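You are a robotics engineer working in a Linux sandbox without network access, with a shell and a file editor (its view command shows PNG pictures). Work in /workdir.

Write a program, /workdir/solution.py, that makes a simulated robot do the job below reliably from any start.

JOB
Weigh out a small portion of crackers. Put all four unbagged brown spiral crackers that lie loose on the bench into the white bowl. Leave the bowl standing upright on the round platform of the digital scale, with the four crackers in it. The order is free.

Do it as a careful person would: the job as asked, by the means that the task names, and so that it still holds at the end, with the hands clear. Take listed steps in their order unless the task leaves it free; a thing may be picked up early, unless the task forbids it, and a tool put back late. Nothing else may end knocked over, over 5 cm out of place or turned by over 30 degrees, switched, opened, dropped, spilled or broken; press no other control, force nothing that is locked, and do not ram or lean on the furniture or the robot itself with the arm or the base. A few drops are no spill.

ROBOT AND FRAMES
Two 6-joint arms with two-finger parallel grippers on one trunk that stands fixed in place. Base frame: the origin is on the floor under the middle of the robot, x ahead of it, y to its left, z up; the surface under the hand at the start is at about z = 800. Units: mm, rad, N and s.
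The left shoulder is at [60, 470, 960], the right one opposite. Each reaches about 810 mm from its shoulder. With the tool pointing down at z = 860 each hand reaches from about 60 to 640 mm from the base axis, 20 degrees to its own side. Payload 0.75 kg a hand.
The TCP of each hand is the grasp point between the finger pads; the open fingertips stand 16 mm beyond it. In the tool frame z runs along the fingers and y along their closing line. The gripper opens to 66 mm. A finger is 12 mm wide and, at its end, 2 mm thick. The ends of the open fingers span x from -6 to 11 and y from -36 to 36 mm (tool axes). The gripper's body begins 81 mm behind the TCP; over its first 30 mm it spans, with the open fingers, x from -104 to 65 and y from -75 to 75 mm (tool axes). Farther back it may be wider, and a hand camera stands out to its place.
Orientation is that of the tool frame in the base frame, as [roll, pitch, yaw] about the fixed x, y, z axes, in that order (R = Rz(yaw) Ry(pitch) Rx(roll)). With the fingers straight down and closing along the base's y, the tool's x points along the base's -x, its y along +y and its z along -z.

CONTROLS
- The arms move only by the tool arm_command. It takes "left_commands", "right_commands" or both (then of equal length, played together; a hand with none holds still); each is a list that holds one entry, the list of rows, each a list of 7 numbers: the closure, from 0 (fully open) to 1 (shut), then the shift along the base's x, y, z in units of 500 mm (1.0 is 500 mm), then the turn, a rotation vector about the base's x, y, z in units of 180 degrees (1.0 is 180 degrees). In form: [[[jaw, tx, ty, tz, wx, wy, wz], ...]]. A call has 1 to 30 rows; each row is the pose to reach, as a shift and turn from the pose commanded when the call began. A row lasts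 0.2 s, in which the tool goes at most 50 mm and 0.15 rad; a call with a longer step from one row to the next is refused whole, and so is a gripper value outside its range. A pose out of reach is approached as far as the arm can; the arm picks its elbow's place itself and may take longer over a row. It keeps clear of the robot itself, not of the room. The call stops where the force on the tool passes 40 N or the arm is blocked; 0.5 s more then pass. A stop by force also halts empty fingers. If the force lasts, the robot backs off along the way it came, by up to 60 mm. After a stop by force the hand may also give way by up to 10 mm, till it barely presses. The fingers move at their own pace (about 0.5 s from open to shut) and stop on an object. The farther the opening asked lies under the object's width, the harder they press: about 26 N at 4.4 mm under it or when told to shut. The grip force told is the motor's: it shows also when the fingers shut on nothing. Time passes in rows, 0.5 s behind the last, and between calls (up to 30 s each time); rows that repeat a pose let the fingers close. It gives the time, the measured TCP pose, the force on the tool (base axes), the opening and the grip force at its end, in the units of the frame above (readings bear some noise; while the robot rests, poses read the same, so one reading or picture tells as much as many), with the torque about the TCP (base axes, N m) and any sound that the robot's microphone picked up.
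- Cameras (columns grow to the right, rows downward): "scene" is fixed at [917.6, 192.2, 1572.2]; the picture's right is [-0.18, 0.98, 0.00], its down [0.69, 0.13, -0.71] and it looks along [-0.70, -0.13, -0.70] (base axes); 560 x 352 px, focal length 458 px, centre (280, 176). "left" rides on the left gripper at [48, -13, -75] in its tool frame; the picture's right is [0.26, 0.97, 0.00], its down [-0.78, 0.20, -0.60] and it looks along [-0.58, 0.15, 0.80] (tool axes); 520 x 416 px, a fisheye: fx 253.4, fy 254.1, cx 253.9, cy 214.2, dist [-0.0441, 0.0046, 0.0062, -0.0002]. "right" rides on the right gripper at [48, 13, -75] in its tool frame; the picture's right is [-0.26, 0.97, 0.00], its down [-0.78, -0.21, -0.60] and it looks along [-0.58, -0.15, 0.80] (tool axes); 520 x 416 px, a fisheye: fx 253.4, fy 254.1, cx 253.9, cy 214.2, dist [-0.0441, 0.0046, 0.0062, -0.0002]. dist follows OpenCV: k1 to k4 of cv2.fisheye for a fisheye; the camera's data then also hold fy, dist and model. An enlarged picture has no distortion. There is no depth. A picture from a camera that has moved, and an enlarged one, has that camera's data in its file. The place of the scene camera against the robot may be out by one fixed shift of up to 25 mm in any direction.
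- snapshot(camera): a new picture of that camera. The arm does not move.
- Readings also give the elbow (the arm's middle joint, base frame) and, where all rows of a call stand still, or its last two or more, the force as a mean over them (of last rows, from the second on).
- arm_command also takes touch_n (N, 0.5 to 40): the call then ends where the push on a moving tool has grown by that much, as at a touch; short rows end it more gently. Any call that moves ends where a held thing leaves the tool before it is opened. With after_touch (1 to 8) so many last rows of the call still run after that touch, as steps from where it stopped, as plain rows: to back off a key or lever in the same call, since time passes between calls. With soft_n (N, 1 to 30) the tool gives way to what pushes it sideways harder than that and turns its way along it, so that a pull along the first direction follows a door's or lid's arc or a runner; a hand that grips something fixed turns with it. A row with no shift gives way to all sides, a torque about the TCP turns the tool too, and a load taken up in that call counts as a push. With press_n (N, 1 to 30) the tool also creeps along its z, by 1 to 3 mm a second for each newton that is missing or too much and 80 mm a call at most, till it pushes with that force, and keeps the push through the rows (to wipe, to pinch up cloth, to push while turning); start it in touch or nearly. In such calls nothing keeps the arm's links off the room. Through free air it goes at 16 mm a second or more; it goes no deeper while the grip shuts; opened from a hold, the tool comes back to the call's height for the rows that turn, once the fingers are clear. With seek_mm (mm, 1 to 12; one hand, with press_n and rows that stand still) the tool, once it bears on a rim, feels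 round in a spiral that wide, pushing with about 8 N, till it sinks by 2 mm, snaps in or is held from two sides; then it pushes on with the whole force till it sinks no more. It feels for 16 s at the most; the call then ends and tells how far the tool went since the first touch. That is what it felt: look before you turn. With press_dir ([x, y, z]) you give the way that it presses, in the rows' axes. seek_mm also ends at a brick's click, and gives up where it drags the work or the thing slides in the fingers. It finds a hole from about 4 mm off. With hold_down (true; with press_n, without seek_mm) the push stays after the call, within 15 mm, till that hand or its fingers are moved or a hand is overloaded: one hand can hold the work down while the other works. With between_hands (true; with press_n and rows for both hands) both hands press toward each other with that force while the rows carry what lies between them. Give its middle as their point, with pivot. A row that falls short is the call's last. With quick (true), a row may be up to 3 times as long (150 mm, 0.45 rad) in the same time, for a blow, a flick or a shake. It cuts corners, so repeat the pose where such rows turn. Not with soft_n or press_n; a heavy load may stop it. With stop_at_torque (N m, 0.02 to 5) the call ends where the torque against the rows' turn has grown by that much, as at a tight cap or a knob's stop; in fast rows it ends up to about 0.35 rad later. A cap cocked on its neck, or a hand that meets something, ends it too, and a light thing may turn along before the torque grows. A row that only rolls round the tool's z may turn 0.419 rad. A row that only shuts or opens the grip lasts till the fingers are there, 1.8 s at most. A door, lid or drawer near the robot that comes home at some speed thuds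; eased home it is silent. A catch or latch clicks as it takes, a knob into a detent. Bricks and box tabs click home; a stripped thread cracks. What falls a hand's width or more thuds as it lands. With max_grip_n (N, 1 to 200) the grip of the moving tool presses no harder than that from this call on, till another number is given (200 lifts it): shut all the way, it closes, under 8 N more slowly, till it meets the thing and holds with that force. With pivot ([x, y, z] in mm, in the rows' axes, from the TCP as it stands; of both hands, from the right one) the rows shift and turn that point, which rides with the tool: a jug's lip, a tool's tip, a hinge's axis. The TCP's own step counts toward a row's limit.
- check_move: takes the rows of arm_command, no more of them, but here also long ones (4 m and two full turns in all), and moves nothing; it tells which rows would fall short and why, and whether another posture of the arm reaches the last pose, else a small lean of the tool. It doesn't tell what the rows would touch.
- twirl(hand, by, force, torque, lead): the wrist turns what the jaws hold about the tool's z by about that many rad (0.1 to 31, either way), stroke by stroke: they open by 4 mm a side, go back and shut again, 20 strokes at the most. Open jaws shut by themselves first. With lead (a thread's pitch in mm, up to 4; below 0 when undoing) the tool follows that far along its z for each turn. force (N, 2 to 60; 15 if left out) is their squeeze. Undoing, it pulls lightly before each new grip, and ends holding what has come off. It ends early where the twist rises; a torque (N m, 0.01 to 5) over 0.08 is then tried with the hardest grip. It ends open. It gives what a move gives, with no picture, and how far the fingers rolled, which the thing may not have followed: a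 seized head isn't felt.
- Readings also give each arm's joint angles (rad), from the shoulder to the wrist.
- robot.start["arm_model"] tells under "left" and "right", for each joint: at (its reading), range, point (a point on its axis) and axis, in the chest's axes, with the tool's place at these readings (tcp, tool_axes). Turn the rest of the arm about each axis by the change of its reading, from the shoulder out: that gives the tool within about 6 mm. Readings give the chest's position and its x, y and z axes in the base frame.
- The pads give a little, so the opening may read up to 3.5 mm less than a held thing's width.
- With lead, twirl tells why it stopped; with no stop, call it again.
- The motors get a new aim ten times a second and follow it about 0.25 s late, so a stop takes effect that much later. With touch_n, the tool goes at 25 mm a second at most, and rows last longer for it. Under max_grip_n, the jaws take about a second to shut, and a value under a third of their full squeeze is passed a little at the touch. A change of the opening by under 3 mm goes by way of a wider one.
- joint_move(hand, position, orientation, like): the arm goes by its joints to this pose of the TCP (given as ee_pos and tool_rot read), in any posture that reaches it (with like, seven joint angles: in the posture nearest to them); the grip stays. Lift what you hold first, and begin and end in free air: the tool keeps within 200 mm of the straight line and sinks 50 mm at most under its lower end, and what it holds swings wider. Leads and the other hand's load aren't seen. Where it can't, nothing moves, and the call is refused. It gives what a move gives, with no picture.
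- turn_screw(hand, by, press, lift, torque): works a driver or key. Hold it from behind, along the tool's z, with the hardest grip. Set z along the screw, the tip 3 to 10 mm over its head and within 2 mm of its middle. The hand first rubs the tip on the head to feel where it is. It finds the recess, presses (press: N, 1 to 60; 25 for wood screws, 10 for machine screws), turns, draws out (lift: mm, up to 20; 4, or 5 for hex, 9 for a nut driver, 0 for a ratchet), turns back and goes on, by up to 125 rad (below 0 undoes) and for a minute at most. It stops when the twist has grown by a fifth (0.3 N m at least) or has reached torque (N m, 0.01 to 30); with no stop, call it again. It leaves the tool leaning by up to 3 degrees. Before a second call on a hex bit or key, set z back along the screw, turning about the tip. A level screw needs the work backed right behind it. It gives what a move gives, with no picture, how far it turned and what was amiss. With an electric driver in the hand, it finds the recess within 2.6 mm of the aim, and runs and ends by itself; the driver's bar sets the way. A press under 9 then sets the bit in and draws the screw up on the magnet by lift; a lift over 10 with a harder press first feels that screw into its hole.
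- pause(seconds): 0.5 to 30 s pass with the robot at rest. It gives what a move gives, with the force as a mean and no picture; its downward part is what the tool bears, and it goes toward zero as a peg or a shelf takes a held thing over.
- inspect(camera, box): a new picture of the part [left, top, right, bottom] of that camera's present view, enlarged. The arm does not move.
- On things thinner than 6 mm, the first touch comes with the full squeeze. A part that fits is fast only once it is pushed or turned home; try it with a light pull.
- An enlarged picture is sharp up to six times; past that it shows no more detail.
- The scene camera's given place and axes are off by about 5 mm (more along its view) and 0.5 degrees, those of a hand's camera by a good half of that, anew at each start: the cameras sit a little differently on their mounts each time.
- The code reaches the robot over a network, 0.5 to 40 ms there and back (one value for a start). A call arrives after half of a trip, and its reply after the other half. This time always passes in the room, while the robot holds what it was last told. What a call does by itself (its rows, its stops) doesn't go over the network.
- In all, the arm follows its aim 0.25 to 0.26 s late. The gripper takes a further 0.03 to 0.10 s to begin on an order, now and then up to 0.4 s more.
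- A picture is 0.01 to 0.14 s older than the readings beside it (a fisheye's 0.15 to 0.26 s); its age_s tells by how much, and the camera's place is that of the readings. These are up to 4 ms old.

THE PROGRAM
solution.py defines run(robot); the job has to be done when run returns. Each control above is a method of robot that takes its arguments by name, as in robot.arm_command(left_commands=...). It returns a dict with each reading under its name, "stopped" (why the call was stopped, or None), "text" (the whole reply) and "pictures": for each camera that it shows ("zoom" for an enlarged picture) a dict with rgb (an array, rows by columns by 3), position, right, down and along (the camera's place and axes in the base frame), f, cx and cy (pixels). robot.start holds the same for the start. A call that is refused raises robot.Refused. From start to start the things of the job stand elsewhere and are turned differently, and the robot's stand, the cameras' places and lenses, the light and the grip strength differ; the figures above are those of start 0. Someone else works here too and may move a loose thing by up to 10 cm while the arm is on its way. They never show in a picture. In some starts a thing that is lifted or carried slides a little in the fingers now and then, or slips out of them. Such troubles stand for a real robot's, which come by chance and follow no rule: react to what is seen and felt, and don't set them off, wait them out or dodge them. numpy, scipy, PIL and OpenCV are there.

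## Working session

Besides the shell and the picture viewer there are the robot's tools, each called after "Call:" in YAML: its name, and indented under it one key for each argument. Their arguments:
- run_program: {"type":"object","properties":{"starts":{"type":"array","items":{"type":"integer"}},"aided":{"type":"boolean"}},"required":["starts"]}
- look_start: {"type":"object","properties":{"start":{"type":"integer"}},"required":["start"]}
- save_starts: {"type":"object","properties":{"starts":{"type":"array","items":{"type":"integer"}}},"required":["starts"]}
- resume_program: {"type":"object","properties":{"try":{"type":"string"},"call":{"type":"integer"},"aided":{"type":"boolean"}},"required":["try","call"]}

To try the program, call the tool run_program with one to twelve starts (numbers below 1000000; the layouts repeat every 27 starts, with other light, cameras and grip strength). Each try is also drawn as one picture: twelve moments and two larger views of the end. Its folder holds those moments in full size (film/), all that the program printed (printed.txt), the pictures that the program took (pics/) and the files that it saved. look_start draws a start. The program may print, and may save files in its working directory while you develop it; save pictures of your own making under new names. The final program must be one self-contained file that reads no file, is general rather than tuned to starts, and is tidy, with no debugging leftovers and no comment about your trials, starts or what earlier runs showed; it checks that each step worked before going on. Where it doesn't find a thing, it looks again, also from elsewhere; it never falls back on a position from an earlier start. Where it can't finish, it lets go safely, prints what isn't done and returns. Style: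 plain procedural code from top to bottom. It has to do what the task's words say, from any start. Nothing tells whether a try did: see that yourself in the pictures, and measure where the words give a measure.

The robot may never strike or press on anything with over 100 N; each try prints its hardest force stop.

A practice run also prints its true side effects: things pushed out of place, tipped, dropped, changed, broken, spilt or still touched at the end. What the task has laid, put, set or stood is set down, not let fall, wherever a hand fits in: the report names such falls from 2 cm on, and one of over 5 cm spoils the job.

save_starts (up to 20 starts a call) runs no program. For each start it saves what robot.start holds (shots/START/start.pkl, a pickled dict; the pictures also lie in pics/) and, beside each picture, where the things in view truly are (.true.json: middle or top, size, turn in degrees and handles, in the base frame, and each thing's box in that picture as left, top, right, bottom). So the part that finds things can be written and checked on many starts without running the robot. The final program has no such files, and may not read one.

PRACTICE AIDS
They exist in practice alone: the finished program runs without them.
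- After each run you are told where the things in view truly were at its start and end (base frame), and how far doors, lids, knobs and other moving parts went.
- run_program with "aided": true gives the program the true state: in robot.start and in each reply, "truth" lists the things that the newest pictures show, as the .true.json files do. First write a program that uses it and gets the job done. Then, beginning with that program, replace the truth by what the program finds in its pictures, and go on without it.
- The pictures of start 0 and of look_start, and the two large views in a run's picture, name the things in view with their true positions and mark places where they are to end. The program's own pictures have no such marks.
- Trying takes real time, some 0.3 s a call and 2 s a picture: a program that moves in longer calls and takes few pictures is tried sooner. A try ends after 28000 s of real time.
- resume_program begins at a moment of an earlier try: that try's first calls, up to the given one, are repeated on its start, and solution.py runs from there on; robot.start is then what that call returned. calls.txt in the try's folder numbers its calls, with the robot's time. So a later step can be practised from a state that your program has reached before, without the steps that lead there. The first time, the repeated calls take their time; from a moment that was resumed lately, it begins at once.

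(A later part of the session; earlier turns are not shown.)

View /tmp/a.png

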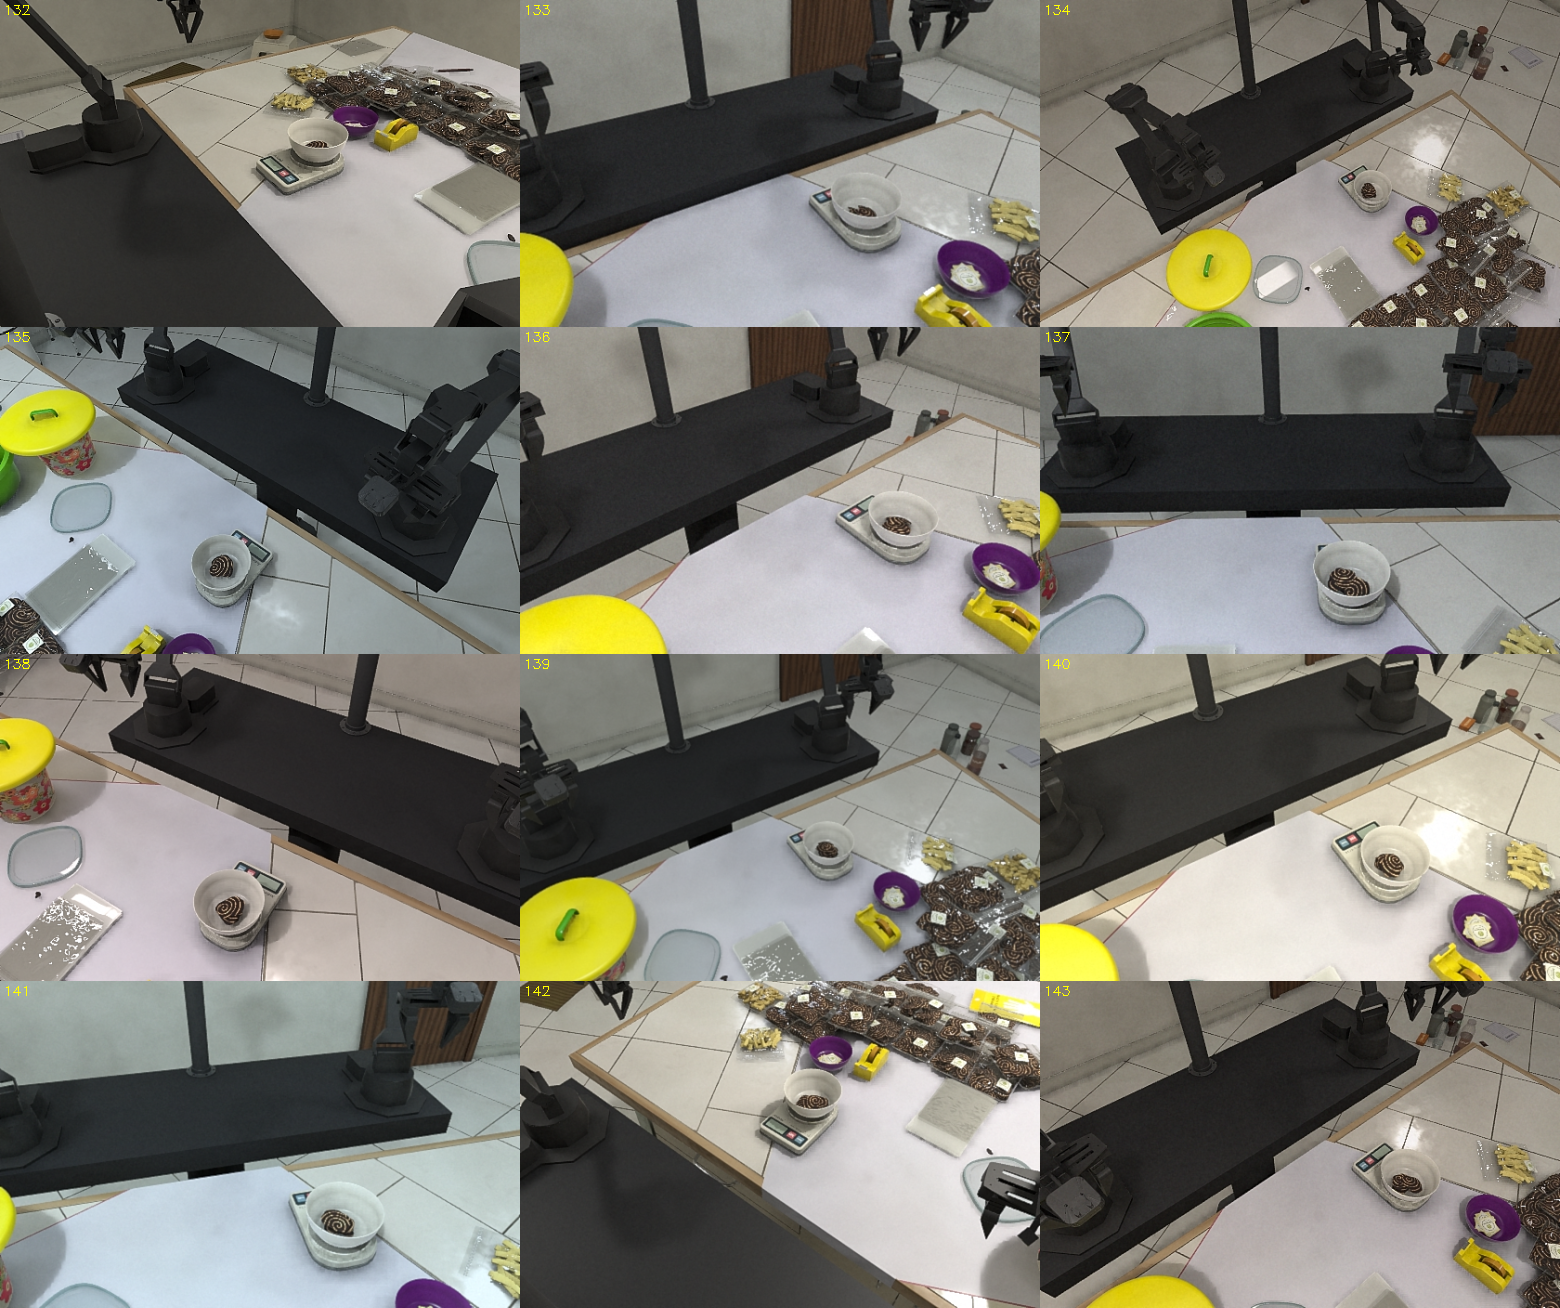

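View /tmp/b.png

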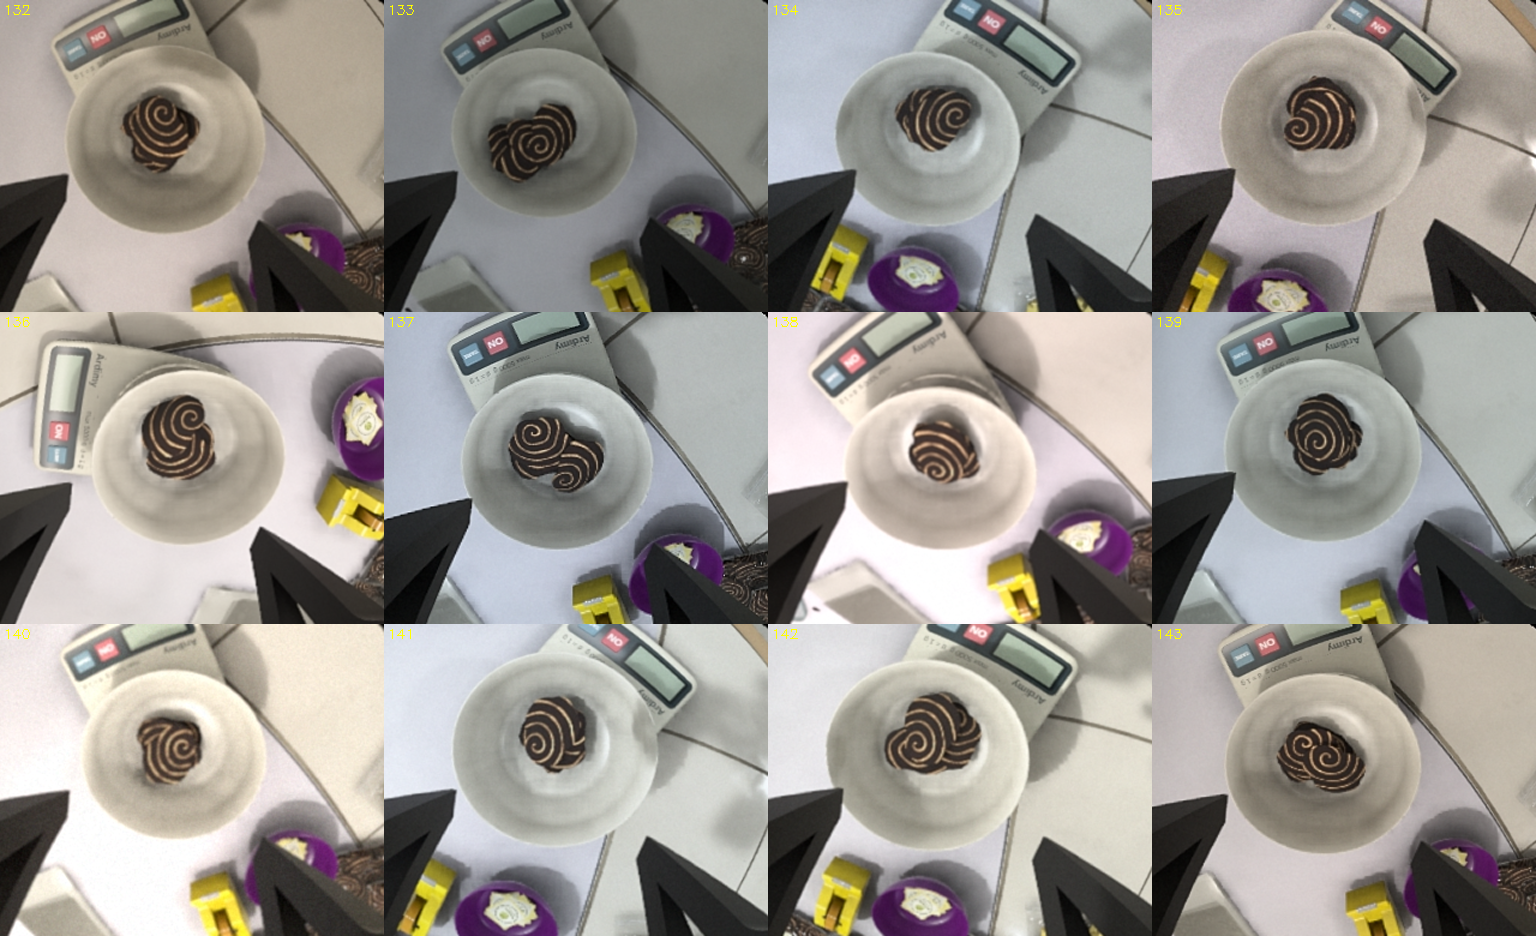

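Call:
run_program:
  starts: [144,145,146,147,148,149,150,151,152,153,154,155]

```text
start 144: the program ran to its end; ended at 330 s after 255 calls; force stops 0; side effects: none; picture: runs/049_start144/film.png
truly, at the start (base frame, mm): spiral cracker middle [467.0, -104.0, 802.0], turned -169.0 degrees; weighing bowl middle [345.0, -32.0, 828.0], turned 4.0 degrees; spiral cracker middle [379.0, -152.0, 803.0], turned -3.0 degrees; spiral cracker middle [389.0, -304.0, 803.0], turned -79.0 degrees; spiral cracker middle [473.0, 375.0, 803.0], turned -81.0 degrees; round scale platform middle [480.0, 120.0, 831.0], turned -90.0 degrees; power key middle [380.0, 101.0, 826.0], slid to -0.0 (shut 0.0, open 2.0); tare key middle [380.0, 78.0, 826.0], slid to -0.0 (shut 0.0, open 2.0); digital scale middle [450.0, 120.0, 814.0], turned -90.0 degrees; label bowl middle [673.0, 193.0, 822.0], turned -90.0 degrees; snack label middle [677.0, 191.0, 810.0], turned -112.0 degrees; cheese stick bag middle [602.0, 384.0, 813.0], turned 132.0 degrees
truly, at the end (base frame, mm): spiral cracker middle [481.0, 120.0, 842.0], turned -78.0 degrees; weighing bowl middle [481.0, 119.0, 864.0], turned 12.0 degrees; spiral cracker middle [485.0, 119.0, 847.0], turned 76.0 degrees; spiral cracker middle [479.0, 118.0, 852.0], turned -147.0 degrees; spiral cracker middle [484.0, 116.0, 858.0], turned -37.0 degrees; round scale platform middle [480.0, 119.0, 831.0], turned -90.0 degrees; bucket lid middle [472.0, -522.0, 981.0], turned -90.0 degrees; round flowered jar middle [469.0, -518.0, 886.0], turned 110.0 degrees; see-through lid middle [563.0, -341.0, 806.0], turned -42.0 degrees; power key middle [380.0, 101.0, 826.0], slid to -0.0 (shut 0.0, open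 2.0); digital scale middle [450.0, 120.0, 814.0], turned -90.0 degrees; tare key middle [380.0, 78.0, 826.0], slid to -0.0 (shut 0.0, open 2.0); cheese stick bag middle [602.0, 384.0, 813.0], turned 132.0 degrees
truly, parts that move: power key slides from 0 (shut) to 2 (open) mm: -0 at the start, -0 to -0 on the way, -0 at the end; tare key slides from 0 (shut) to 2 (open) mm: -0 at the start, -0 to -0 on the way, -0 at the end; tape roll turns from 0 (shut) to 360 (open) degrees: 0 at the start, 0 to 0 on the way, 0 at the end
Done: the bowl stands on the scale with the four crackers in it.

start 145: the program ran to its end; ended at 293 s after 219 calls; force stops 0; side effects: none; picture: runs/049_start145/film.png
truly, at the start (base frame, mm): spiral cracker middle [479.0, -139.0, 802.0], turned -90.0 degrees; weighing bowl middle [360.0, -56.0, 828.0], turned 74.0 degrees; spiral cracker middle [300.0, -251.0, 803.0], turned -173.0 degrees; spiral cracker middle [397.0, -290.0, 803.0], turned -54.0 degrees; spiral cracker middle [401.0, 402.0, 803.0], turned 122.0 degrees; round scale platform middle [480.0, 170.0, 831.0], turned -90.0 degrees; tare key middle [380.0, 128.0, 826.0], slid to -0.0 (shut 0.0, open 2.0); power key middle [380.0, 151.0, 826.0], slid to -0.0 (shut 0.0, open 2.0); digital scale middle [450.0, 170.0, 814.0], turned -90.0 degrees; bucket lid middle [472.0, -472.0, 981.0], turned -90.0 degrees; see-through lid middle [563.0, -291.0, 806.0], turned -42.0 degrees; round flowered jar middle [469.0, -468.0, 886.0], turned 110.0 degrees; label bowl middle [672.0, 243.0, 822.0], turned -90.0 degrees; snack label middle [676.0, 241.0, 810.0], turned -112.0 degrees; cracker crumb middle [645.0, -226.0, 803.0], turned -90.0 degrees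; tape dispenser middle [723.0, 144.0, 822.0], turned -86.0 degrees
truly, at the end (base frame, mm): spiral cracker middle [491.0, 144.0, 842.0], turned -100.0 degrees; weighing bowl middle [495.0, 157.0, 864.0], turned 79.0 degrees; spiral cracker middle [483.0, 162.0, 845.0], turned -158.0 degrees; spiral cracker middle [485.0, 163.0, 851.0], turned -134.0 degrees; spiral cracker middle [487.0, 157.0, 857.0], turned 176.0 degrees; round scale platform middle [480.0, 169.0, 831.0], turned -90.0 degrees; bucket lid middle [472.0, -472.0, 981.0], turned -90.0 degrees; round flowered jar middle [469.0, -468.0, 886.0], turned 110.0 degrees; digital scale middle [450.0, 170.0, 814.0], turned -90.0 degrees; see-through lid middle [563.0, -291.0, 806.0], turned -42.0 degrees
truly, parts that move: tare key slides from 0 (shut) to 2 (open) mm: -0 at the start, -0 to -0 on the way, -0 at the end; power key slides from 0 (shut) to 2 (open) mm: -0 at the start, -0 to -0 on the way, -0 at the end; tape roll turns from 0 (shut) to 360 (open) degrees: 0 at the start, 0 to 0 on the way, 0 at the end
Done: the bowl stands on the scale with the four crackers in it.

start 146: the program ran to its end; ended at 443 s after 324 calls; force stops 0; side effects: none; picture: runs/049_start146/film.png
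truly, at the start (base frame, mm): spiral cracker middle [451.0, -126.0, 802.0], turned -167.0 degrees; weighing bowl middle [314.0, -98.0, 828.0], turned 25.0 degrees; spiral cracker middle [271.0, -257.0, 803.0], turned -164.0 degrees; spiral cracker middle [333.0, -321.0, 803.0], turned 3.0 degrees; spiral cracker middle [392.0, 364.0, 803.0], turned -148.0 degrees; round scale platform middle [430.0, 120.0, 831.0], turned -90.0 degrees; power key middle [330.0, 101.0, 826.0], slid to -0.0 (shut 0.0, open 2.0); tare key middle [330.0, 78.0, 826.0], slid to -0.0 (shut 0.0, open 2.0); digital scale middle [400.0, 120.0, 814.0], turned -90.0 degrees; label bowl middle [623.0, 193.0, 822.0], turned -90.0 degrees; snack label middle [616.0, 197.0, 809.0], turned -80.0 degrees; snack label middle [627.0, 191.0, 810.0], turned -112.0 degrees; label backing middle [627.0, 191.0, 810.0], turned -112.0 degrees; bucket lid middle [422.0, -522.0, 981.0], turned -90.0 degrees; tape dispenser middle [673.0, 94.0, 822.0], turned -86.0 degrees; tape roll middle [688.0, 95.0, 833.0], turned to 0.0 degrees (shut 0.0, open 360.0)
truly, at the end (base frame, mm): spiral cracker middle [435.0, 121.0, 842.0], turned -63.0 degrees; weighing bowl middle [432.0, 122.0, 864.0], turned 38.0 degrees; spiral cracker middle [428.0, 121.0, 847.0], turned -144.0 degrees; spiral cracker middle [424.0, 116.0, 852.0], turned 46.0 degrees; spiral cracker middle [427.0, 117.0, 858.0], turned 176.0 degrees; round scale platform middle [430.0, 119.0, 831.0], turned -90.0 degrees; bucket lid middle [422.0, -522.0, 981.0], turned -90.0 degrees; round flowered jar middle [419.0, -518.0, 886.0], turned 110.0 degrees; see-through lid middle [513.0, -341.0, 806.0], turned -42.0 degrees; cheese stick bag middle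 [552.0, 384.0, 813.0], turned 132.0 degrees; power key middle [330.0, 101.0, 826.0], slid to -0.0 (shut 0.0, open 2.0); digital scale middle [400.0, 120.0, 814.0], turned -90.0 degrees; tare key middle [330.0, 78.0, 826.0], slid to -0.0 (shut 0.0, open 2.0)
truly, parts that move: power key slides from 0 (shut) to 2 (open) mm: -0 at the start, -0 to -0 on the way, -0 at the end; tare key slides from 0 (shut) to 2 (open) mm: -0 at the start, -0 to -0 on the way, -0 at the end; tape roll turns from 0 (shut) to 360 (open) degrees: 0 at the start, 0 to 0 on the way, 0 at the end
Setback: the cracker isn't held across its width
Setback: the cracker isn't held across its width
Setback: the cracker isn't held across its width
Done: the bowl stands on the scale with the four crackers in it.

start 147: the program ran to its end; ended at 384 s after 296 calls; force stops 0; side effects: none; picture: runs/049_start147/film.png
truly, at the start (base frame, mm): spiral cracker middle [399.0, -177.0, 802.0], turned -160.0 degrees; weighing bowl middle [254.0, -52.0, 828.0], turned 172.0 degrees; spiral cracker middle [224.0, -225.0, 803.0], turned -122.0 degrees; spiral cracker middle [322.0, -294.0, 803.0], turned 124.0 degrees; spiral cracker middle [257.0, 311.0, 803.0], turned -57.0 degrees; round scale platform middle [430.0, 120.0, 831.0], turned -90.0 degrees; tare key middle [330.0, 78.0, 826.0], slid to -0.0 (shut 0.0, open 2.0); power key middle [330.0, 101.0, 826.0], slid to -0.0 (shut 0.0, open 2.0); digital scale middle [400.0, 120.0, 814.0], turned -90.0 degrees; bucket lid middle [422.0, -522.0, 981.0], turned -90.0 degrees; see-through lid middle [513.0, -341.0, 806.0], turned -42.0 degrees; round flowered jar middle [419.0, -518.0, 886.0], turned 110.0 degrees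; zip bag bundle middle [647.0, -159.0, 806.0], turned -91.0 degrees; label bowl middle [623.0, 193.0, 822.0], turned -90.0 degrees; snack label middle [627.0, 191.0, 810.0], turned -112.0 degrees; zip bag middle [663.0, -161.0, 813.0]
truly, at the end (base frame, mm): spiral cracker middle [424.0, 108.0, 847.0], turned -78.0 degrees; weighing bowl middle [429.0, 112.0, 864.0], turned -171.0 degrees; spiral cracker middle [422.0, 114.0, 842.0], turned -117.0 degrees; spiral cracker middle [419.0, 112.0, 852.0], turned 76.0 degrees; spiral cracker middle [425.0, 109.0, 858.0], turned 15.0 degrees; round scale platform middle [430.0, 119.0, 831.0], turned -90.0 degrees; bucket lid middle [422.0, -522.0, 981.0], turned -90.0 degrees; round flowered jar middle [419.0, -518.0, 886.0], turned 110.0 degrees; see-through lid middle [513.0, -341.0, 806.0], turned -42.0 degrees; cheese stick bag middle [552.0, 384.0, 813.0], turned 132.0 degrees; power key middle [330.0, 101.0, 826.0], slid to -0.0 (shut 0.0, open 2.0); digital scale middle [400.0, 120.0, 814.0], turned -90.0 degrees; tare key middle [330.0, 78.0, 826.0], slid to -0.0 (shut 0.0, open 2.0)
truly, parts that move: tare key slides from 0 (shut) to 2 (open) mm: -0 at the start, -0 to -0 on the way, -0 at the end; power key slides from 0 (shut) to 2 (open) mm: -0 at the start, -0 to -0 on the way, -0 at the end; tape roll turns from 0 (shut) to 360 (open) degrees: 0 at the start, 0 to 0 on the way, 0 at the end
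Setback: the cracker isn't held across its width
Done: the bowl stands on the scale with the four crackers in it.

start 148: the program ran to its end; ended at 378 s after 272 calls; force stops 0; side effects: none; picture: runs/049_start148/film.png
truly, at the start (base frame, mm): spiral cracker middle [445.0, -172.0, 802.0], turned 154.0 degrees; weighing bowl middle [341.0, -27.0, 828.0], turned -86.0 degrees; spiral cracker middle [316.0, -176.0, 803.0], turned -167.0 degrees; spiral cracker middle [285.0, -311.0, 803.0], turned 47.0 degrees; spiral cracker middle [456.0, 313.0, 803.0], turned 107.0 degrees; round scale platform middle [480.0, 120.0, 831.0], turned -90.0 degrees; power key middle [380.0, 101.0, 826.0], slid to -0.0 (shut 0.0, open 2.0); tare key middle [380.0, 78.0, 826.0], slid to -0.0 (shut 0.0, open 2.0); digital scale middle [450.0, 120.0, 814.0], turned -90.0 degrees; see-through lid middle [563.0, -341.0, 806.0], turned -42.0 degrees; bucket lid middle [472.0, -522.0, 981.0], turned -90.0 degrees; label bowl middle [673.0, 193.0, 822.0], turned -90.0 degrees; snack label middle [677.0, 191.0, 810.0], turned -112.0 degrees; round flowered jar middle [469.0, -518.0, 886.0], turned 110.0 degrees; tape dispenser middle [723.0, 94.0, 822.0], turned -86.0 degrees; tape roll middle [738.0, 95.0, 833.0], turned to 0.0 degrees (shut 0.0, open 360.0)
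truly, at the end (base frame, mm): spiral cracker middle [482.0, 118.0, 847.0], turned -110.0 degrees; weighing bowl middle [479.0, 115.0, 864.0], turned -78.0 degrees; spiral cracker middle [480.0, 111.0, 842.0], turned -134.0 degrees; spiral cracker middle [478.0, 116.0, 852.0], turned 19.0 degrees; spiral cracker middle [473.0, 116.0, 857.0], turned 159.0 degrees; round scale platform middle [480.0, 119.0, 831.0], turned -90.0 degrees; bucket lid middle [472.0, -522.0, 981.0], turned -90.0 degrees; round flowered jar middle [469.0, -518.0, 886.0], turned 110.0 degrees; see-through lid middle [563.0, -341.0, 806.0], turned -42.0 degrees; power key middle [380.0, 101.0, 826.0], slid to -0.0 (shut 0.0, open 2.0); tare key middle [380.0, 78.0, 826.0], slid to -0.0 (shut 0.0, open 2.0); digital scale middle [450.0, 120.0, 814.0], turned -90.0 degrees
truly, parts that move: power key slides from 0 (shut) to 2 (open) mm: -0 at the start, -0 to -0 on the way, -0 at the end; tare key slides from 0 (shut) to 2 (open) mm: -0 at the start, -0 to -0 on the way, -0 at the end; tape roll turns from 0 (shut) to 360 (open) degrees: 0 at the start, 0 to 0 on the way, 0 at the end
Setback: the cracker isn't held across its width
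Done: the bowl stands on the scale with the four crackers in it.

start 149: the program ran to its end; ended at 375 s after 294 calls; force stops 0; side effects: none; picture: runs/049_start149/film.png
truly, at the start (base frame, mm): spiral cracker middle [541.0, -94.0, 802.0], turned 26.0 degrees; weighing bowl middle [394.0, -69.0, 828.0], turned -64.0 degrees; spiral cracker middle [321.0, -246.0, 803.0], turned 159.0 degrees; spiral cracker middle [425.0, -222.0, 803.0], turned -166.0 degrees; spiral cracker middle [501.0, 274.0, 803.0], turned 124.0 degrees; round scale platform middle [530.0, 120.0, 831.0], turned -90.0 degrees; tare key middle [430.0, 78.0, 826.0], slid to -0.0 (shut 0.0, open 2.0); power key middle [430.0, 101.0, 826.0], slid to -0.0 (shut 0.0, open 2.0); digital scale middle [500.0, 120.0, 814.0], turned -90.0 degrees; see-through lid middle [613.0, -341.0, 806.0], turned -42.0 degrees; bucket lid middle [522.0, -522.0, 981.0], turned -90.0 degrees; round flowered jar middle [519.0, -518.0, 886.0], turned 110.0 degrees
truly, at the end (base frame, mm): spiral cracker middle [540.0, 111.0, 847.0], turned 96.0 degrees; weighing bowl middle [538.0, 117.0, 864.0], turned -52.0 degrees; spiral cracker middle [530.0, 114.0, 852.0], turned -136.0 degrees; spiral cracker middle [538.0, 114.0, 842.0], turned -153.0 degrees; spiral cracker middle [528.0, 122.0, 857.0], turned 145.0 degrees; round scale platform middle [530.0, 119.0, 831.0], turned -90.0 degrees; bucket lid middle [522.0, -522.0, 981.0], turned -90.0 degrees; round flowered jar middle [519.0, -518.0, 886.0], turned 110.0 degrees; power key middle [430.0, 101.0, 826.0], slid to -0.0 (shut 0.0, open 2.0)
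truly, parts that move: tare key slides from 0 (shut) to 2 (open) mm: -0 at the start, -0 to -0 on the way, -0 at the end; power key slides from 0 (shut) to 2 (open) mm: -0 at the start, -0 to -0 on the way, -0 at the end; tape roll turns from 0 (shut) to 360 (open) degrees: 0 at the start, 0 to 0 on the way, 0 at the end; left stock cupboard door turns from 0 (shut) to 108 (open) degrees: 0 at the start, 0 to 0 on the way, 0 at the end; right stock cupboard door turns from 0 (shut) to 108 (open) degrees: 0 at the start, 0 to 0 on the way, 0 at the end
Done: the bowl stands on the scale with the four crackers in it.

start 150: the program ran to its end; ended at 301 s after 229 calls; force stops 0; side effects: none; picture: runs/049_start150/film.png
truly, at the start (base frame, mm): spiral cracker middle [472.0, -174.0, 802.0], turned -64.0 degrees; weighing bowl middle [362.0, -30.0, 828.0], turned 88.0 degrees; spiral cracker middle [294.0, -157.0, 803.0], turned -14.0 degrees; spiral cracker middle [389.0, -284.0, 803.0], turned -28.0 degrees; spiral cracker middle [409.0, 382.0, 803.0], turned 179.0 degrees; round scale platform middle [480.0, 120.0, 831.0], turned -90.0 degrees; power key middle [380.0, 101.0, 826.0], slid to -0.0 (shut 0.0, open 2.0); tare key middle [380.0, 78.0, 826.0], slid to -0.0 (shut 0.0, open 2.0); digital scale middle [450.0, 120.0, 814.0], turned -90.0 degrees; bucket lid middle [472.0, -522.0, 981.0], turned -90.0 degrees; label bowl middle [673.0, 193.0, 822.0], turned -90.0 degrees; snack label middle [677.0, 191.0, 810.0], turned -112.0 degrees; see-through lid middle [563.0, -341.0, 806.0], turned -42.0 degrees
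truly, at the end (base frame, mm): spiral cracker middle [495.0, 104.0, 847.0], turned -97.0 degrees; weighing bowl middle [482.0, 113.0, 864.0], turned 102.0 degrees; spiral cracker middle [495.0, 97.0, 842.0], turned 40.0 degrees; spiral cracker middle [494.0, 121.0, 849.0], turned 50.0 degrees; spiral cracker middle [469.0, 120.0, 850.0], turned -170.0 degrees; round scale platform middle [481.0, 119.0, 831.0], turned -90.0 degrees; bucket lid middle [472.0, -522.0, 981.0], turned -90.0 degrees; round flowered jar middle [469.0, -518.0, 886.0], turned 110.0 degrees; see-through lid middle [563.0, -341.0, 806.0], turned -42.0 degrees; tare key middle [380.0, 78.0, 826.0], slid to -0.0 (shut 0.0, open 2.0); digital scale middle [450.0, 120.0, 814.0], turned -90.0 degrees
truly, parts that move: power key slides from 0 (shut) to 2 (open) mm: -0 at the start, -0 to -0 on the way, -0 at the end; tare key slides from 0 (shut) to 2 (open) mm: -0 at the start, -0 to -0 on the way, -0 at the end; tape roll turns from 0 (shut) to 360 (open) degrees: 0 at the start, 0 to 0 on the way, 0 at the end
Done: the bowl stands on the scale with the four crackers in it.

start 151: the program ran to its end; ended at 294 s after 220 calls; force stops 0; side effects: none; picture: runs/049_start151/film.png
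truly, at the start (base frame, mm): spiral cracker middle [483.0, -173.0, 802.0], turned 21.0 degrees; weighing bowl middle [336.0, -63.0, 828.0], turned -82.0 degrees; spiral cracker middle [324.0, -201.0, 803.0], turned 19.0 degrees; spiral cracker middle [305.0, -316.0, 803.0], turned 109.0 degrees; spiral cracker middle [379.0, 331.0, 803.0], turned 67.0 degrees; round scale platform middle [480.0, 120.0, 831.0], turned -90.0 degrees; tare key middle [380.0, 78.0, 826.0], slid to -0.0 (shut 0.0, open 2.0); power key middle [380.0, 101.0, 826.0], slid to -0.0 (shut 0.0, open 2.0); digital scale middle [450.0, 120.0, 814.0], turned -90.0 degrees; bucket lid middle [472.0, -522.0, 981.0], turned -90.0 degrees; see-through lid middle [563.0, -341.0, 806.0], turned -42.0 degrees; round flowered jar middle [469.0, -518.0, 886.0], turned 110.0 degrees
truly, at the end (base frame, mm): spiral cracker middle [485.0, 102.0, 846.0], turned 99.0 degrees; weighing bowl middle [484.0, 114.0, 864.0], turned -77.0 degrees; spiral cracker middle [483.0, 112.0, 858.0], turned -162.0 degrees; round scale platform middle [480.0, 119.0, 831.0], turned -90.0 degrees; bucket lid middle [472.0, -522.0, 981.0], turned -90.0 degrees; round flowered jar middle [469.0, -518.0, 886.0], turned 110.0 degrees; see-through lid middle [563.0, -341.0, 806.0], turned -42.0 degrees; digital scale middle [450.0, 120.0, 814.0], turned -90.0 degrees
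truly, parts that move: tare key slides from 0 (shut) to 2 (open) mm: -0 at the start, -0 to -0 on the way, -0 at the end; power key slides from 0 (shut) to 2 (open) mm: -0 at the start, -0 to -0 on the way, -0 at the end; tape roll turns from 0 (shut) to 360 (open) degrees: 0 at the start, 0 to 0 on the way, 0 at the end
Done: the bowl stands on the scale with the four crackers in it.

start 152: the program ran to its end; ended at 316 s after 243 calls; force stops 0; side effects: none; picture: runs/049_start152/film.png
truly, at the start (base frame, mm): spiral cracker middle [485.0, -103.0, 802.0], turned -175.0 degrees; weighing bowl middle [304.0, -36.0, 828.0], turned 3.0 degrees; spiral cracker middle [373.0, -175.0, 803.0], turned -131.0 degrees; spiral cracker middle [289.0, -304.0, 803.0], turned 177.0 degrees; spiral cracker middle [311.0, 285.0, 803.0], turned 56.0 degrees; round scale platform middle [480.0, 120.0, 831.0], turned -90.0 degrees; power key middle [380.0, 101.0, 826.0], slid to -0.0 (shut 0.0, open 2.0); tare key middle [380.0, 78.0, 826.0], slid to -0.0 (shut 0.0, open 2.0); digital scale middle [450.0, 120.0, 814.0], turned -90.0 degrees; see-through lid middle [563.0, -341.0, 806.0], turned -42.0 degrees; bucket lid middle [472.0, -522.0, 981.0], turned -90.0 degrees; round flowered jar middle [469.0, -518.0, 886.0], turned 110.0 degrees; zip bag bundle middle [697.0, -159.0, 806.0], turned -91.0 degrees; zip bag middle [713.0, -161.0, 813.0]; zip bag middle [719.0, -162.0, 813.0]; zip bag middle [722.0, -156.0, 812.0]
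truly, at the end (base frame, mm): spiral cracker middle [482.0, 109.0, 847.0], turned -73.0 degrees; weighing bowl middle [481.0, 119.0, 864.0], turned 13.0 degrees; spiral cracker middle [481.0, 118.0, 852.0], turned -155.0 degrees; spiral cracker middle [474.0, 116.0, 858.0], turned -176.0 degrees; round scale platform middle [480.0, 119.0, 831.0], turned -90.0 degrees; bucket lid middle [472.0, -522.0, 981.0], turned -90.0 degrees; round flowered jar middle [469.0, -518.0, 886.0], turned 110.0 degrees; see-through lid middle [563.0, -341.0, 806.0], turned -42.0 degrees; power key middle [380.0, 101.0, 826.0], slid to -0.0 (shut 0.0, open 2.0); tare key middle [380.0, 78.0, 826.0], slid to -0.0 (shut 0.0, open 2.0); digital scale middle [450.0, 120.0, 814.0], turned -90.0 degrees
truly, parts that move: power key slides from 0 (shut) to 2 (open) mm: -0 at the start, -0 to -0 on the way, -0 at the end; tare key slides from 0 (shut) to 2 (open) mm: -0 at the start, -0 to -0 on the way, -0 at the end; tape roll turns from 0 (shut) to 360 (open) degrees: 0 at the start, 0 to 0 on the way, 0 at the end
Done: the bowl stands on the scale with the four crackers in it.

start 153: the program ran to its end; ended at 896 s after 618 calls; force stops 0; side effects: loose cracker was dropped, not set down; spiral cracker was let fall 6 cm into its place; picture: runs/049_start153/film.png
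truly, at the start (base frame, mm): spiral cracker middle [540.0, -178.0, 802.0], turned 154.0 degrees; weighing bowl middle [419.0, -44.0, 828.0], turned 113.0 degrees; spiral cracker middle [438.0, -240.0, 803.0], turned 82.0 degrees; spiral cracker middle [337.0, -289.0, 803.0], turned -153.0 degrees; spiral cracker middle [460.0, 269.0, 803.0], turned -154.0 degrees; round scale platform middle [530.0, 120.0, 831.0], turned -90.0 degrees; power key middle [430.0, 101.0, 826.0], slid to -0.0 (shut 0.0, open 2.0); tare key middle [430.0, 78.0, 826.0], slid to -0.0 (shut 0.0, open 2.0); digital scale middle [500.0, 120.0, 814.0], turned -90.0 degrees; bucket lid middle [522.0, -522.0, 981.0], turned -90.0 degrees
truly, at the end (base frame, mm): weighing bowl middle [523.0, 116.0, 864.0], turned 107.0 degrees; spiral cracker middle [522.0, 122.0, 851.0], turned -177.0 degrees; spiral cracker middle [544.0, 151.0, 861.0], turned -27.0 degrees; round scale platform middle [531.0, 119.0, 831.0], turned -90.0 degrees; bucket lid middle [522.0, -522.0, 981.0], turned -90.0 degrees; round flowered jar middle [519.0, -518.0, 886.0], turned 110.0 degrees
truly, parts that move: power key slides from 0 (shut) to 2 (open) mm: -0 at the start, -0 to -0 on the way, -0 at the end; tare key slides from 0 (shut) to 2 (open) mm: -0 at the start, -0 to -0 on the way, -0 at the end; tape roll turns from 0 (shut) to 360 (open) degrees: 0 at the start, 0 to 0 on the way, 0 at the end; left stock cupboard door turns from 0 (shut) to 108 (open) degrees: 0 at the start, 0 to 0 on the way, 0 at the end; right stock cupboard door turns from 0 (shut) to 108 (open) degrees: 0 at the start, 0 to 0 on the way, 0 at the end
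Setback: stopped in row 4 (left hand): the held thing left the tool; the commanded pose is now the measured one
Setback: the cracker isn't where it was last seen
Setback: the cracker isn't where it was last seen
Setback: the cracker isn't where it was last seen
Setback: the cracker isn't where it was last seen
Setback: the cracker isn't where it was last seen
Setback: the cracker isn't where it was last seen
Setback: the cracker isn't where it was last seen
Setback: the cracker isn't where it was last seen
Setback: the cracker isn't where it was last seen
Setback: the cracker isn't where it was last seen
Setback: the cracker isn't where it was last seen
Setback: the cracker isn't where it was last seen
Setback: the cracker isn't where it was last seen
Setback: the cracker isn't where it was last seen
Setback: the cracker isn't where it was last seen
Setback: the cracker isn't where it was last seen
Not done: only 3 of the 4 crackers are known to be in the bowl.

start 154: the program ran to its end; ended at 378 s after 292 calls; force stops 0; side effects: none; picture: runs/049_start154/film.png
truly, at the start (base frame, mm): spiral cracker middle [548.0, -97.0, 802.0], turned 118.0 degrees; weighing bowl middle [410.0, 0.0, 828.0], turned -90.0 degrees; spiral cracker middle [403.0, -113.0, 803.0], turned 20.0 degrees; spiral cracker middle [357.0, -253.0, 803.0], turned -166.0 degrees; spiral cracker middle [425.0, 343.0, 803.0], turned -92.0 degrees; round scale platform middle [530.0, 170.0, 831.0], turned -90.0 degrees; tare key middle [430.0, 128.0, 826.0], slid to -0.0 (shut 0.0, open 2.0); power key middle [430.0, 151.0, 826.0], slid to -0.0 (shut 0.0, open 2.0); digital scale middle [500.0, 170.0, 814.0], turned -90.0 degrees; bucket lid middle [522.0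, -472.0, 981.0], turned -90.0 degrees; round flowered jar middle [519.0, -468.0, 886.0], turned 110.0 degrees; see-through lid middle [613.0, -291.0, 806.0], turned -42.0 degrees
truly, at the end (base frame, mm): spiral cracker middle [528.0, 163.0, 846.0], turned 68.0 degrees; weighing bowl middle [533.0, 167.0, 864.0], turned -81.0 degrees; spiral cracker middle [540.0, 174.0, 842.0], turned 47.0 degrees; spiral cracker middle [526.0, 163.0, 851.0], turned -136.0 degrees; spiral cracker middle [532.0, 166.0, 858.0], turned -20.0 degrees; round scale platform middle [531.0, 169.0, 831.0], turned -90.0 degrees; bucket lid middle [522.0, -472.0, 981.0], turned -90.0 degrees; round flowered jar middle [519.0, -468.0, 886.0], turned 110.0 degrees; power key middle [430.0, 151.0, 826.0], slid to -0.0 (shut 0.0, open 2.0); tare key middle [430.0, 128.0, 826.0], slid to -0.0 (shut 0.0, open 2.0); digital scale middle [500.0, 170.0, 814.0], turned -90.0 degrees
truly, parts that move: tare key slides from 0 (shut) to 2 (open) mm: -0 at the start, -0 to -0 on the way, -0 at the end; power key slides from 0 (shut) to 2 (open) mm: -0 at the start, -0 to -0 on the way, -0 at the end; left stock cupboard door turns from 0 (shut) to 108 (open) degrees: 0 at the start, 0 to 0 on the way, 0 at the end; right stock cupboard door turns from 0 (shut) to 108 (open) degrees: 0 at the start, 0 to 0 on the way, 0 at the end
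Done: the bowl stands on the scale with the four crackers in it.

start 155: the program ran to its end; ended at 300 s after 229 calls; force stops 0; side effects: none; picture: runs/049_start155/film.png
truly, at the start (base frame, mm): spiral cracker middle [417.0, -175.0, 802.0], turned 8.0 degrees; weighing bowl middle [346.0, -34.0, 828.0], turned 96.0 degrees; spiral cracker middle [282.0, -207.0, 803.0], turned -69.0 degrees; spiral cracker middle [327.0, -299.0, 803.0], turned 49.0 degrees; spiral cracker middle [371.0, 341.0, 803.0], turned 107.0 degrees; round scale platform middle [430.0, 120.0, 831.0], turned -90.0 degrees; power key middle [330.0, 101.0, 826.0], slid to -0.0 (shut 0.0, open 2.0); tare key middle [330.0, 78.0, 826.0], slid to -0.0 (shut 0.0, open 2.0); digital scale middle [400.0, 120.0, 814.0], turned -90.0 degrees; see-through lid middle [513.0, -341.0, 806.0], turned -42.0 degrees; bucket lid middle [422.0, -522.0, 981.0], turned -90.0 degrees; cracker crumb middle [595.0, -276.0, 803.0], turned -90.0 degrees; zip bag bundle middle [647.0, -159.0, 806.0], turned -91.0 degrees; round flowered jar middle [419.0, -518.0, 886.0], turned 110.0 degrees; zip bag middle [663.0, -161.0, 813.0]; zip bag middle [669.0, -162.0, 813.0]
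truly, at the end (base frame, mm): spiral cracker middle [435.0, 114.0, 842.0], turned 67.0 degrees; weighing bowl middle [437.0, 114.0, 864.0], turned 103.0 degrees; spiral cracker middle [429.0, 115.0, 847.0], turned -150.0 degrees; spiral cracker middle [433.0, 113.0, 853.0], turned 16.0 degrees; spiral cracker middle [451.0, 107.0, 855.0], turned -174.0 degrees; round scale platform middle [431.0, 119.0, 831.0], turned -90.0 degrees; bucket lid middle [422.0, -522.0, 981.0], turned -90.0 degrees; round flowered jar middle [419.0, -518.0, 886.0], turned 110.0 degrees; see-through lid middle [513.0, -341.0, 806.0], turned -42.0 degrees; cheese stick bag middle [552.0, 384.0, 813.0], turned 132.0 degrees; power key middle [330.0, 101.0, 826.0], slid to -0.0 (shut 0.0, open 2.0); digital scale middle [400.0, 120.0, 814.0], turned -90.0 degrees; tare key middle [330.0, 78.0, 826.0], slid to -0.0 (shut 0.0, open 2.0)
truly, parts that move: power key slides from 0 (shut) to 2 (open) mm: -0 at the start, -0 to -0 on the way, -0 at the end; tare key slides from 0 (shut) to 2 (open) mm: -0 at the start, -0 to -0 on the way, -0 at the end; tape roll turns from 0 (shut) to 360 (open) degrees: 0 at the start, 0 to 0 on the way, 0 at the end
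Done: the bowl stands on the scale with the four crackers in it.
```

```bash
cd /workdir; md5sum solution.py; wc -l solution.py; ls runs | tail -15; ls runs/049_start153; cat runs/049_start153/printed.txt; ls runs/049_start153/pics | head -150
```

```text
e74fa9f598fd1e068bf63a48af17ab3c  solution.py
1275 solution.py
048_start141
048_start142
048_start143
049_start144
049_start145
049_start146
049_start147
049_start148
049_start149
049_start150
049_start151
049_start152
049_start153
049_start154
049_start155
calls.txt
film
film.png
pics
printed.txt
solution.py
Setback: stopped in row 4 (left hand): the held thing left the tool; the commanded pose is now the measured one
Setback: the cracker isn't where it was last seen
Setback: the cracker isn't where it was last seen
Setback: the cracker isn't where it was last seen
Setback: the cracker isn't where it was last seen
Setback: the cracker isn't where it was last seen
Setback: the cracker isn't where it was last seen
Setback: the cracker isn't where it was last seen
Setback: the cracker isn't where it was last seen
Setback: the cracker isn't where it was last seen
Setback: the cracker isn't where it was last seen
Setback: the cracker isn't where it was last seen
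Setback: the cracker isn't where it was last seen
Setback: the cracker isn't where it was last seen
Setback: the cracker isn't where it was last seen
Setback: the cracker isn't where it was last seen
Setback: the cracker isn't where it was last seen
Not done: only 3 of the 4 crackers are known to be in the bowl.
000_left.json
000_left.png
000_right.json
000_right.png
000_scene.json
000_scene.png
001_scene.json
001_scene.png
004_left.json
004_left.png
006_left.json
006_left.png
009_left.json
009_left.png
011_left.json
011_left.png
013_right.json
013_right.png
016_right.json
016_right.png
018_right.json
018_right.png
020_right.json
020_right.png
023_right.json
023_right.png
025_scene.json
025_scene.png
027_right.json
027_right.png
029_right.json
029_right.png
051_scene.json
051_scene.png
056_right.json
056_right.png
064_right.json
064_right.png
067_right.json
067_right.png
069_scene.json
069_scene.png
071_right.json
071_right.png
073_right.json
073_right.png
097_scene.json
097_scene.png
103_right.json
103_right.png
111_right.json
111_right.png
114_right.json
114_right.png
116_scene.json
116_scene.png
118_right.json
118_right.png
120_right.json
120_right.png
140_right.json
140_right.png
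142_right.json
142_right.png
144_scene.json
144_scene.png
146_right.json
146_right.png
148_right.json
148_right.png
167_scene.json
167_scene.png
172_right.json
172_right.png
180_right.json
180_right.png
184_left.json
184_left.png
186_left.json
186_left.png
190_left.json
190_left.png
199_left.json
199_left.png
237_left.json
237_left.png
239_left.json
239_left.png
242_scene.json
242_scene.png
244_left.json
244_left.png
246_left.json
246_left.png
264_scene.json
264_scene.png
267_left.json
267_left.png
273_left.json
273_left.png
277_left.json
277_left.png
279_left.json
279_left.png
281_left.json
281_left.png
283_left.json
283_left.png
285_right.json
285_right.png
287_right.json
287_right.png
290_right.json
290_right.png
292_right.json
292_right.png
293_scene.json
293_scene.png
295_left.json
295_left.png
298_left.json
298_left.png
302_left.json
302_left.png
304_left.json
304_left.png
306_left.json
306_left.png
308_left.json
308_left.png
310_right.json
310_right.png
312_right.json
312_right.png
314_right.json
314_right.png
316_right.json
316_right.png
317_scene.json
317_scene.png
319_left.json
319_left.png
321_left.json
321_left.png
324_left.json
324_left.png
326_left.json
326_left.png
328_left.json
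328_left.png
```

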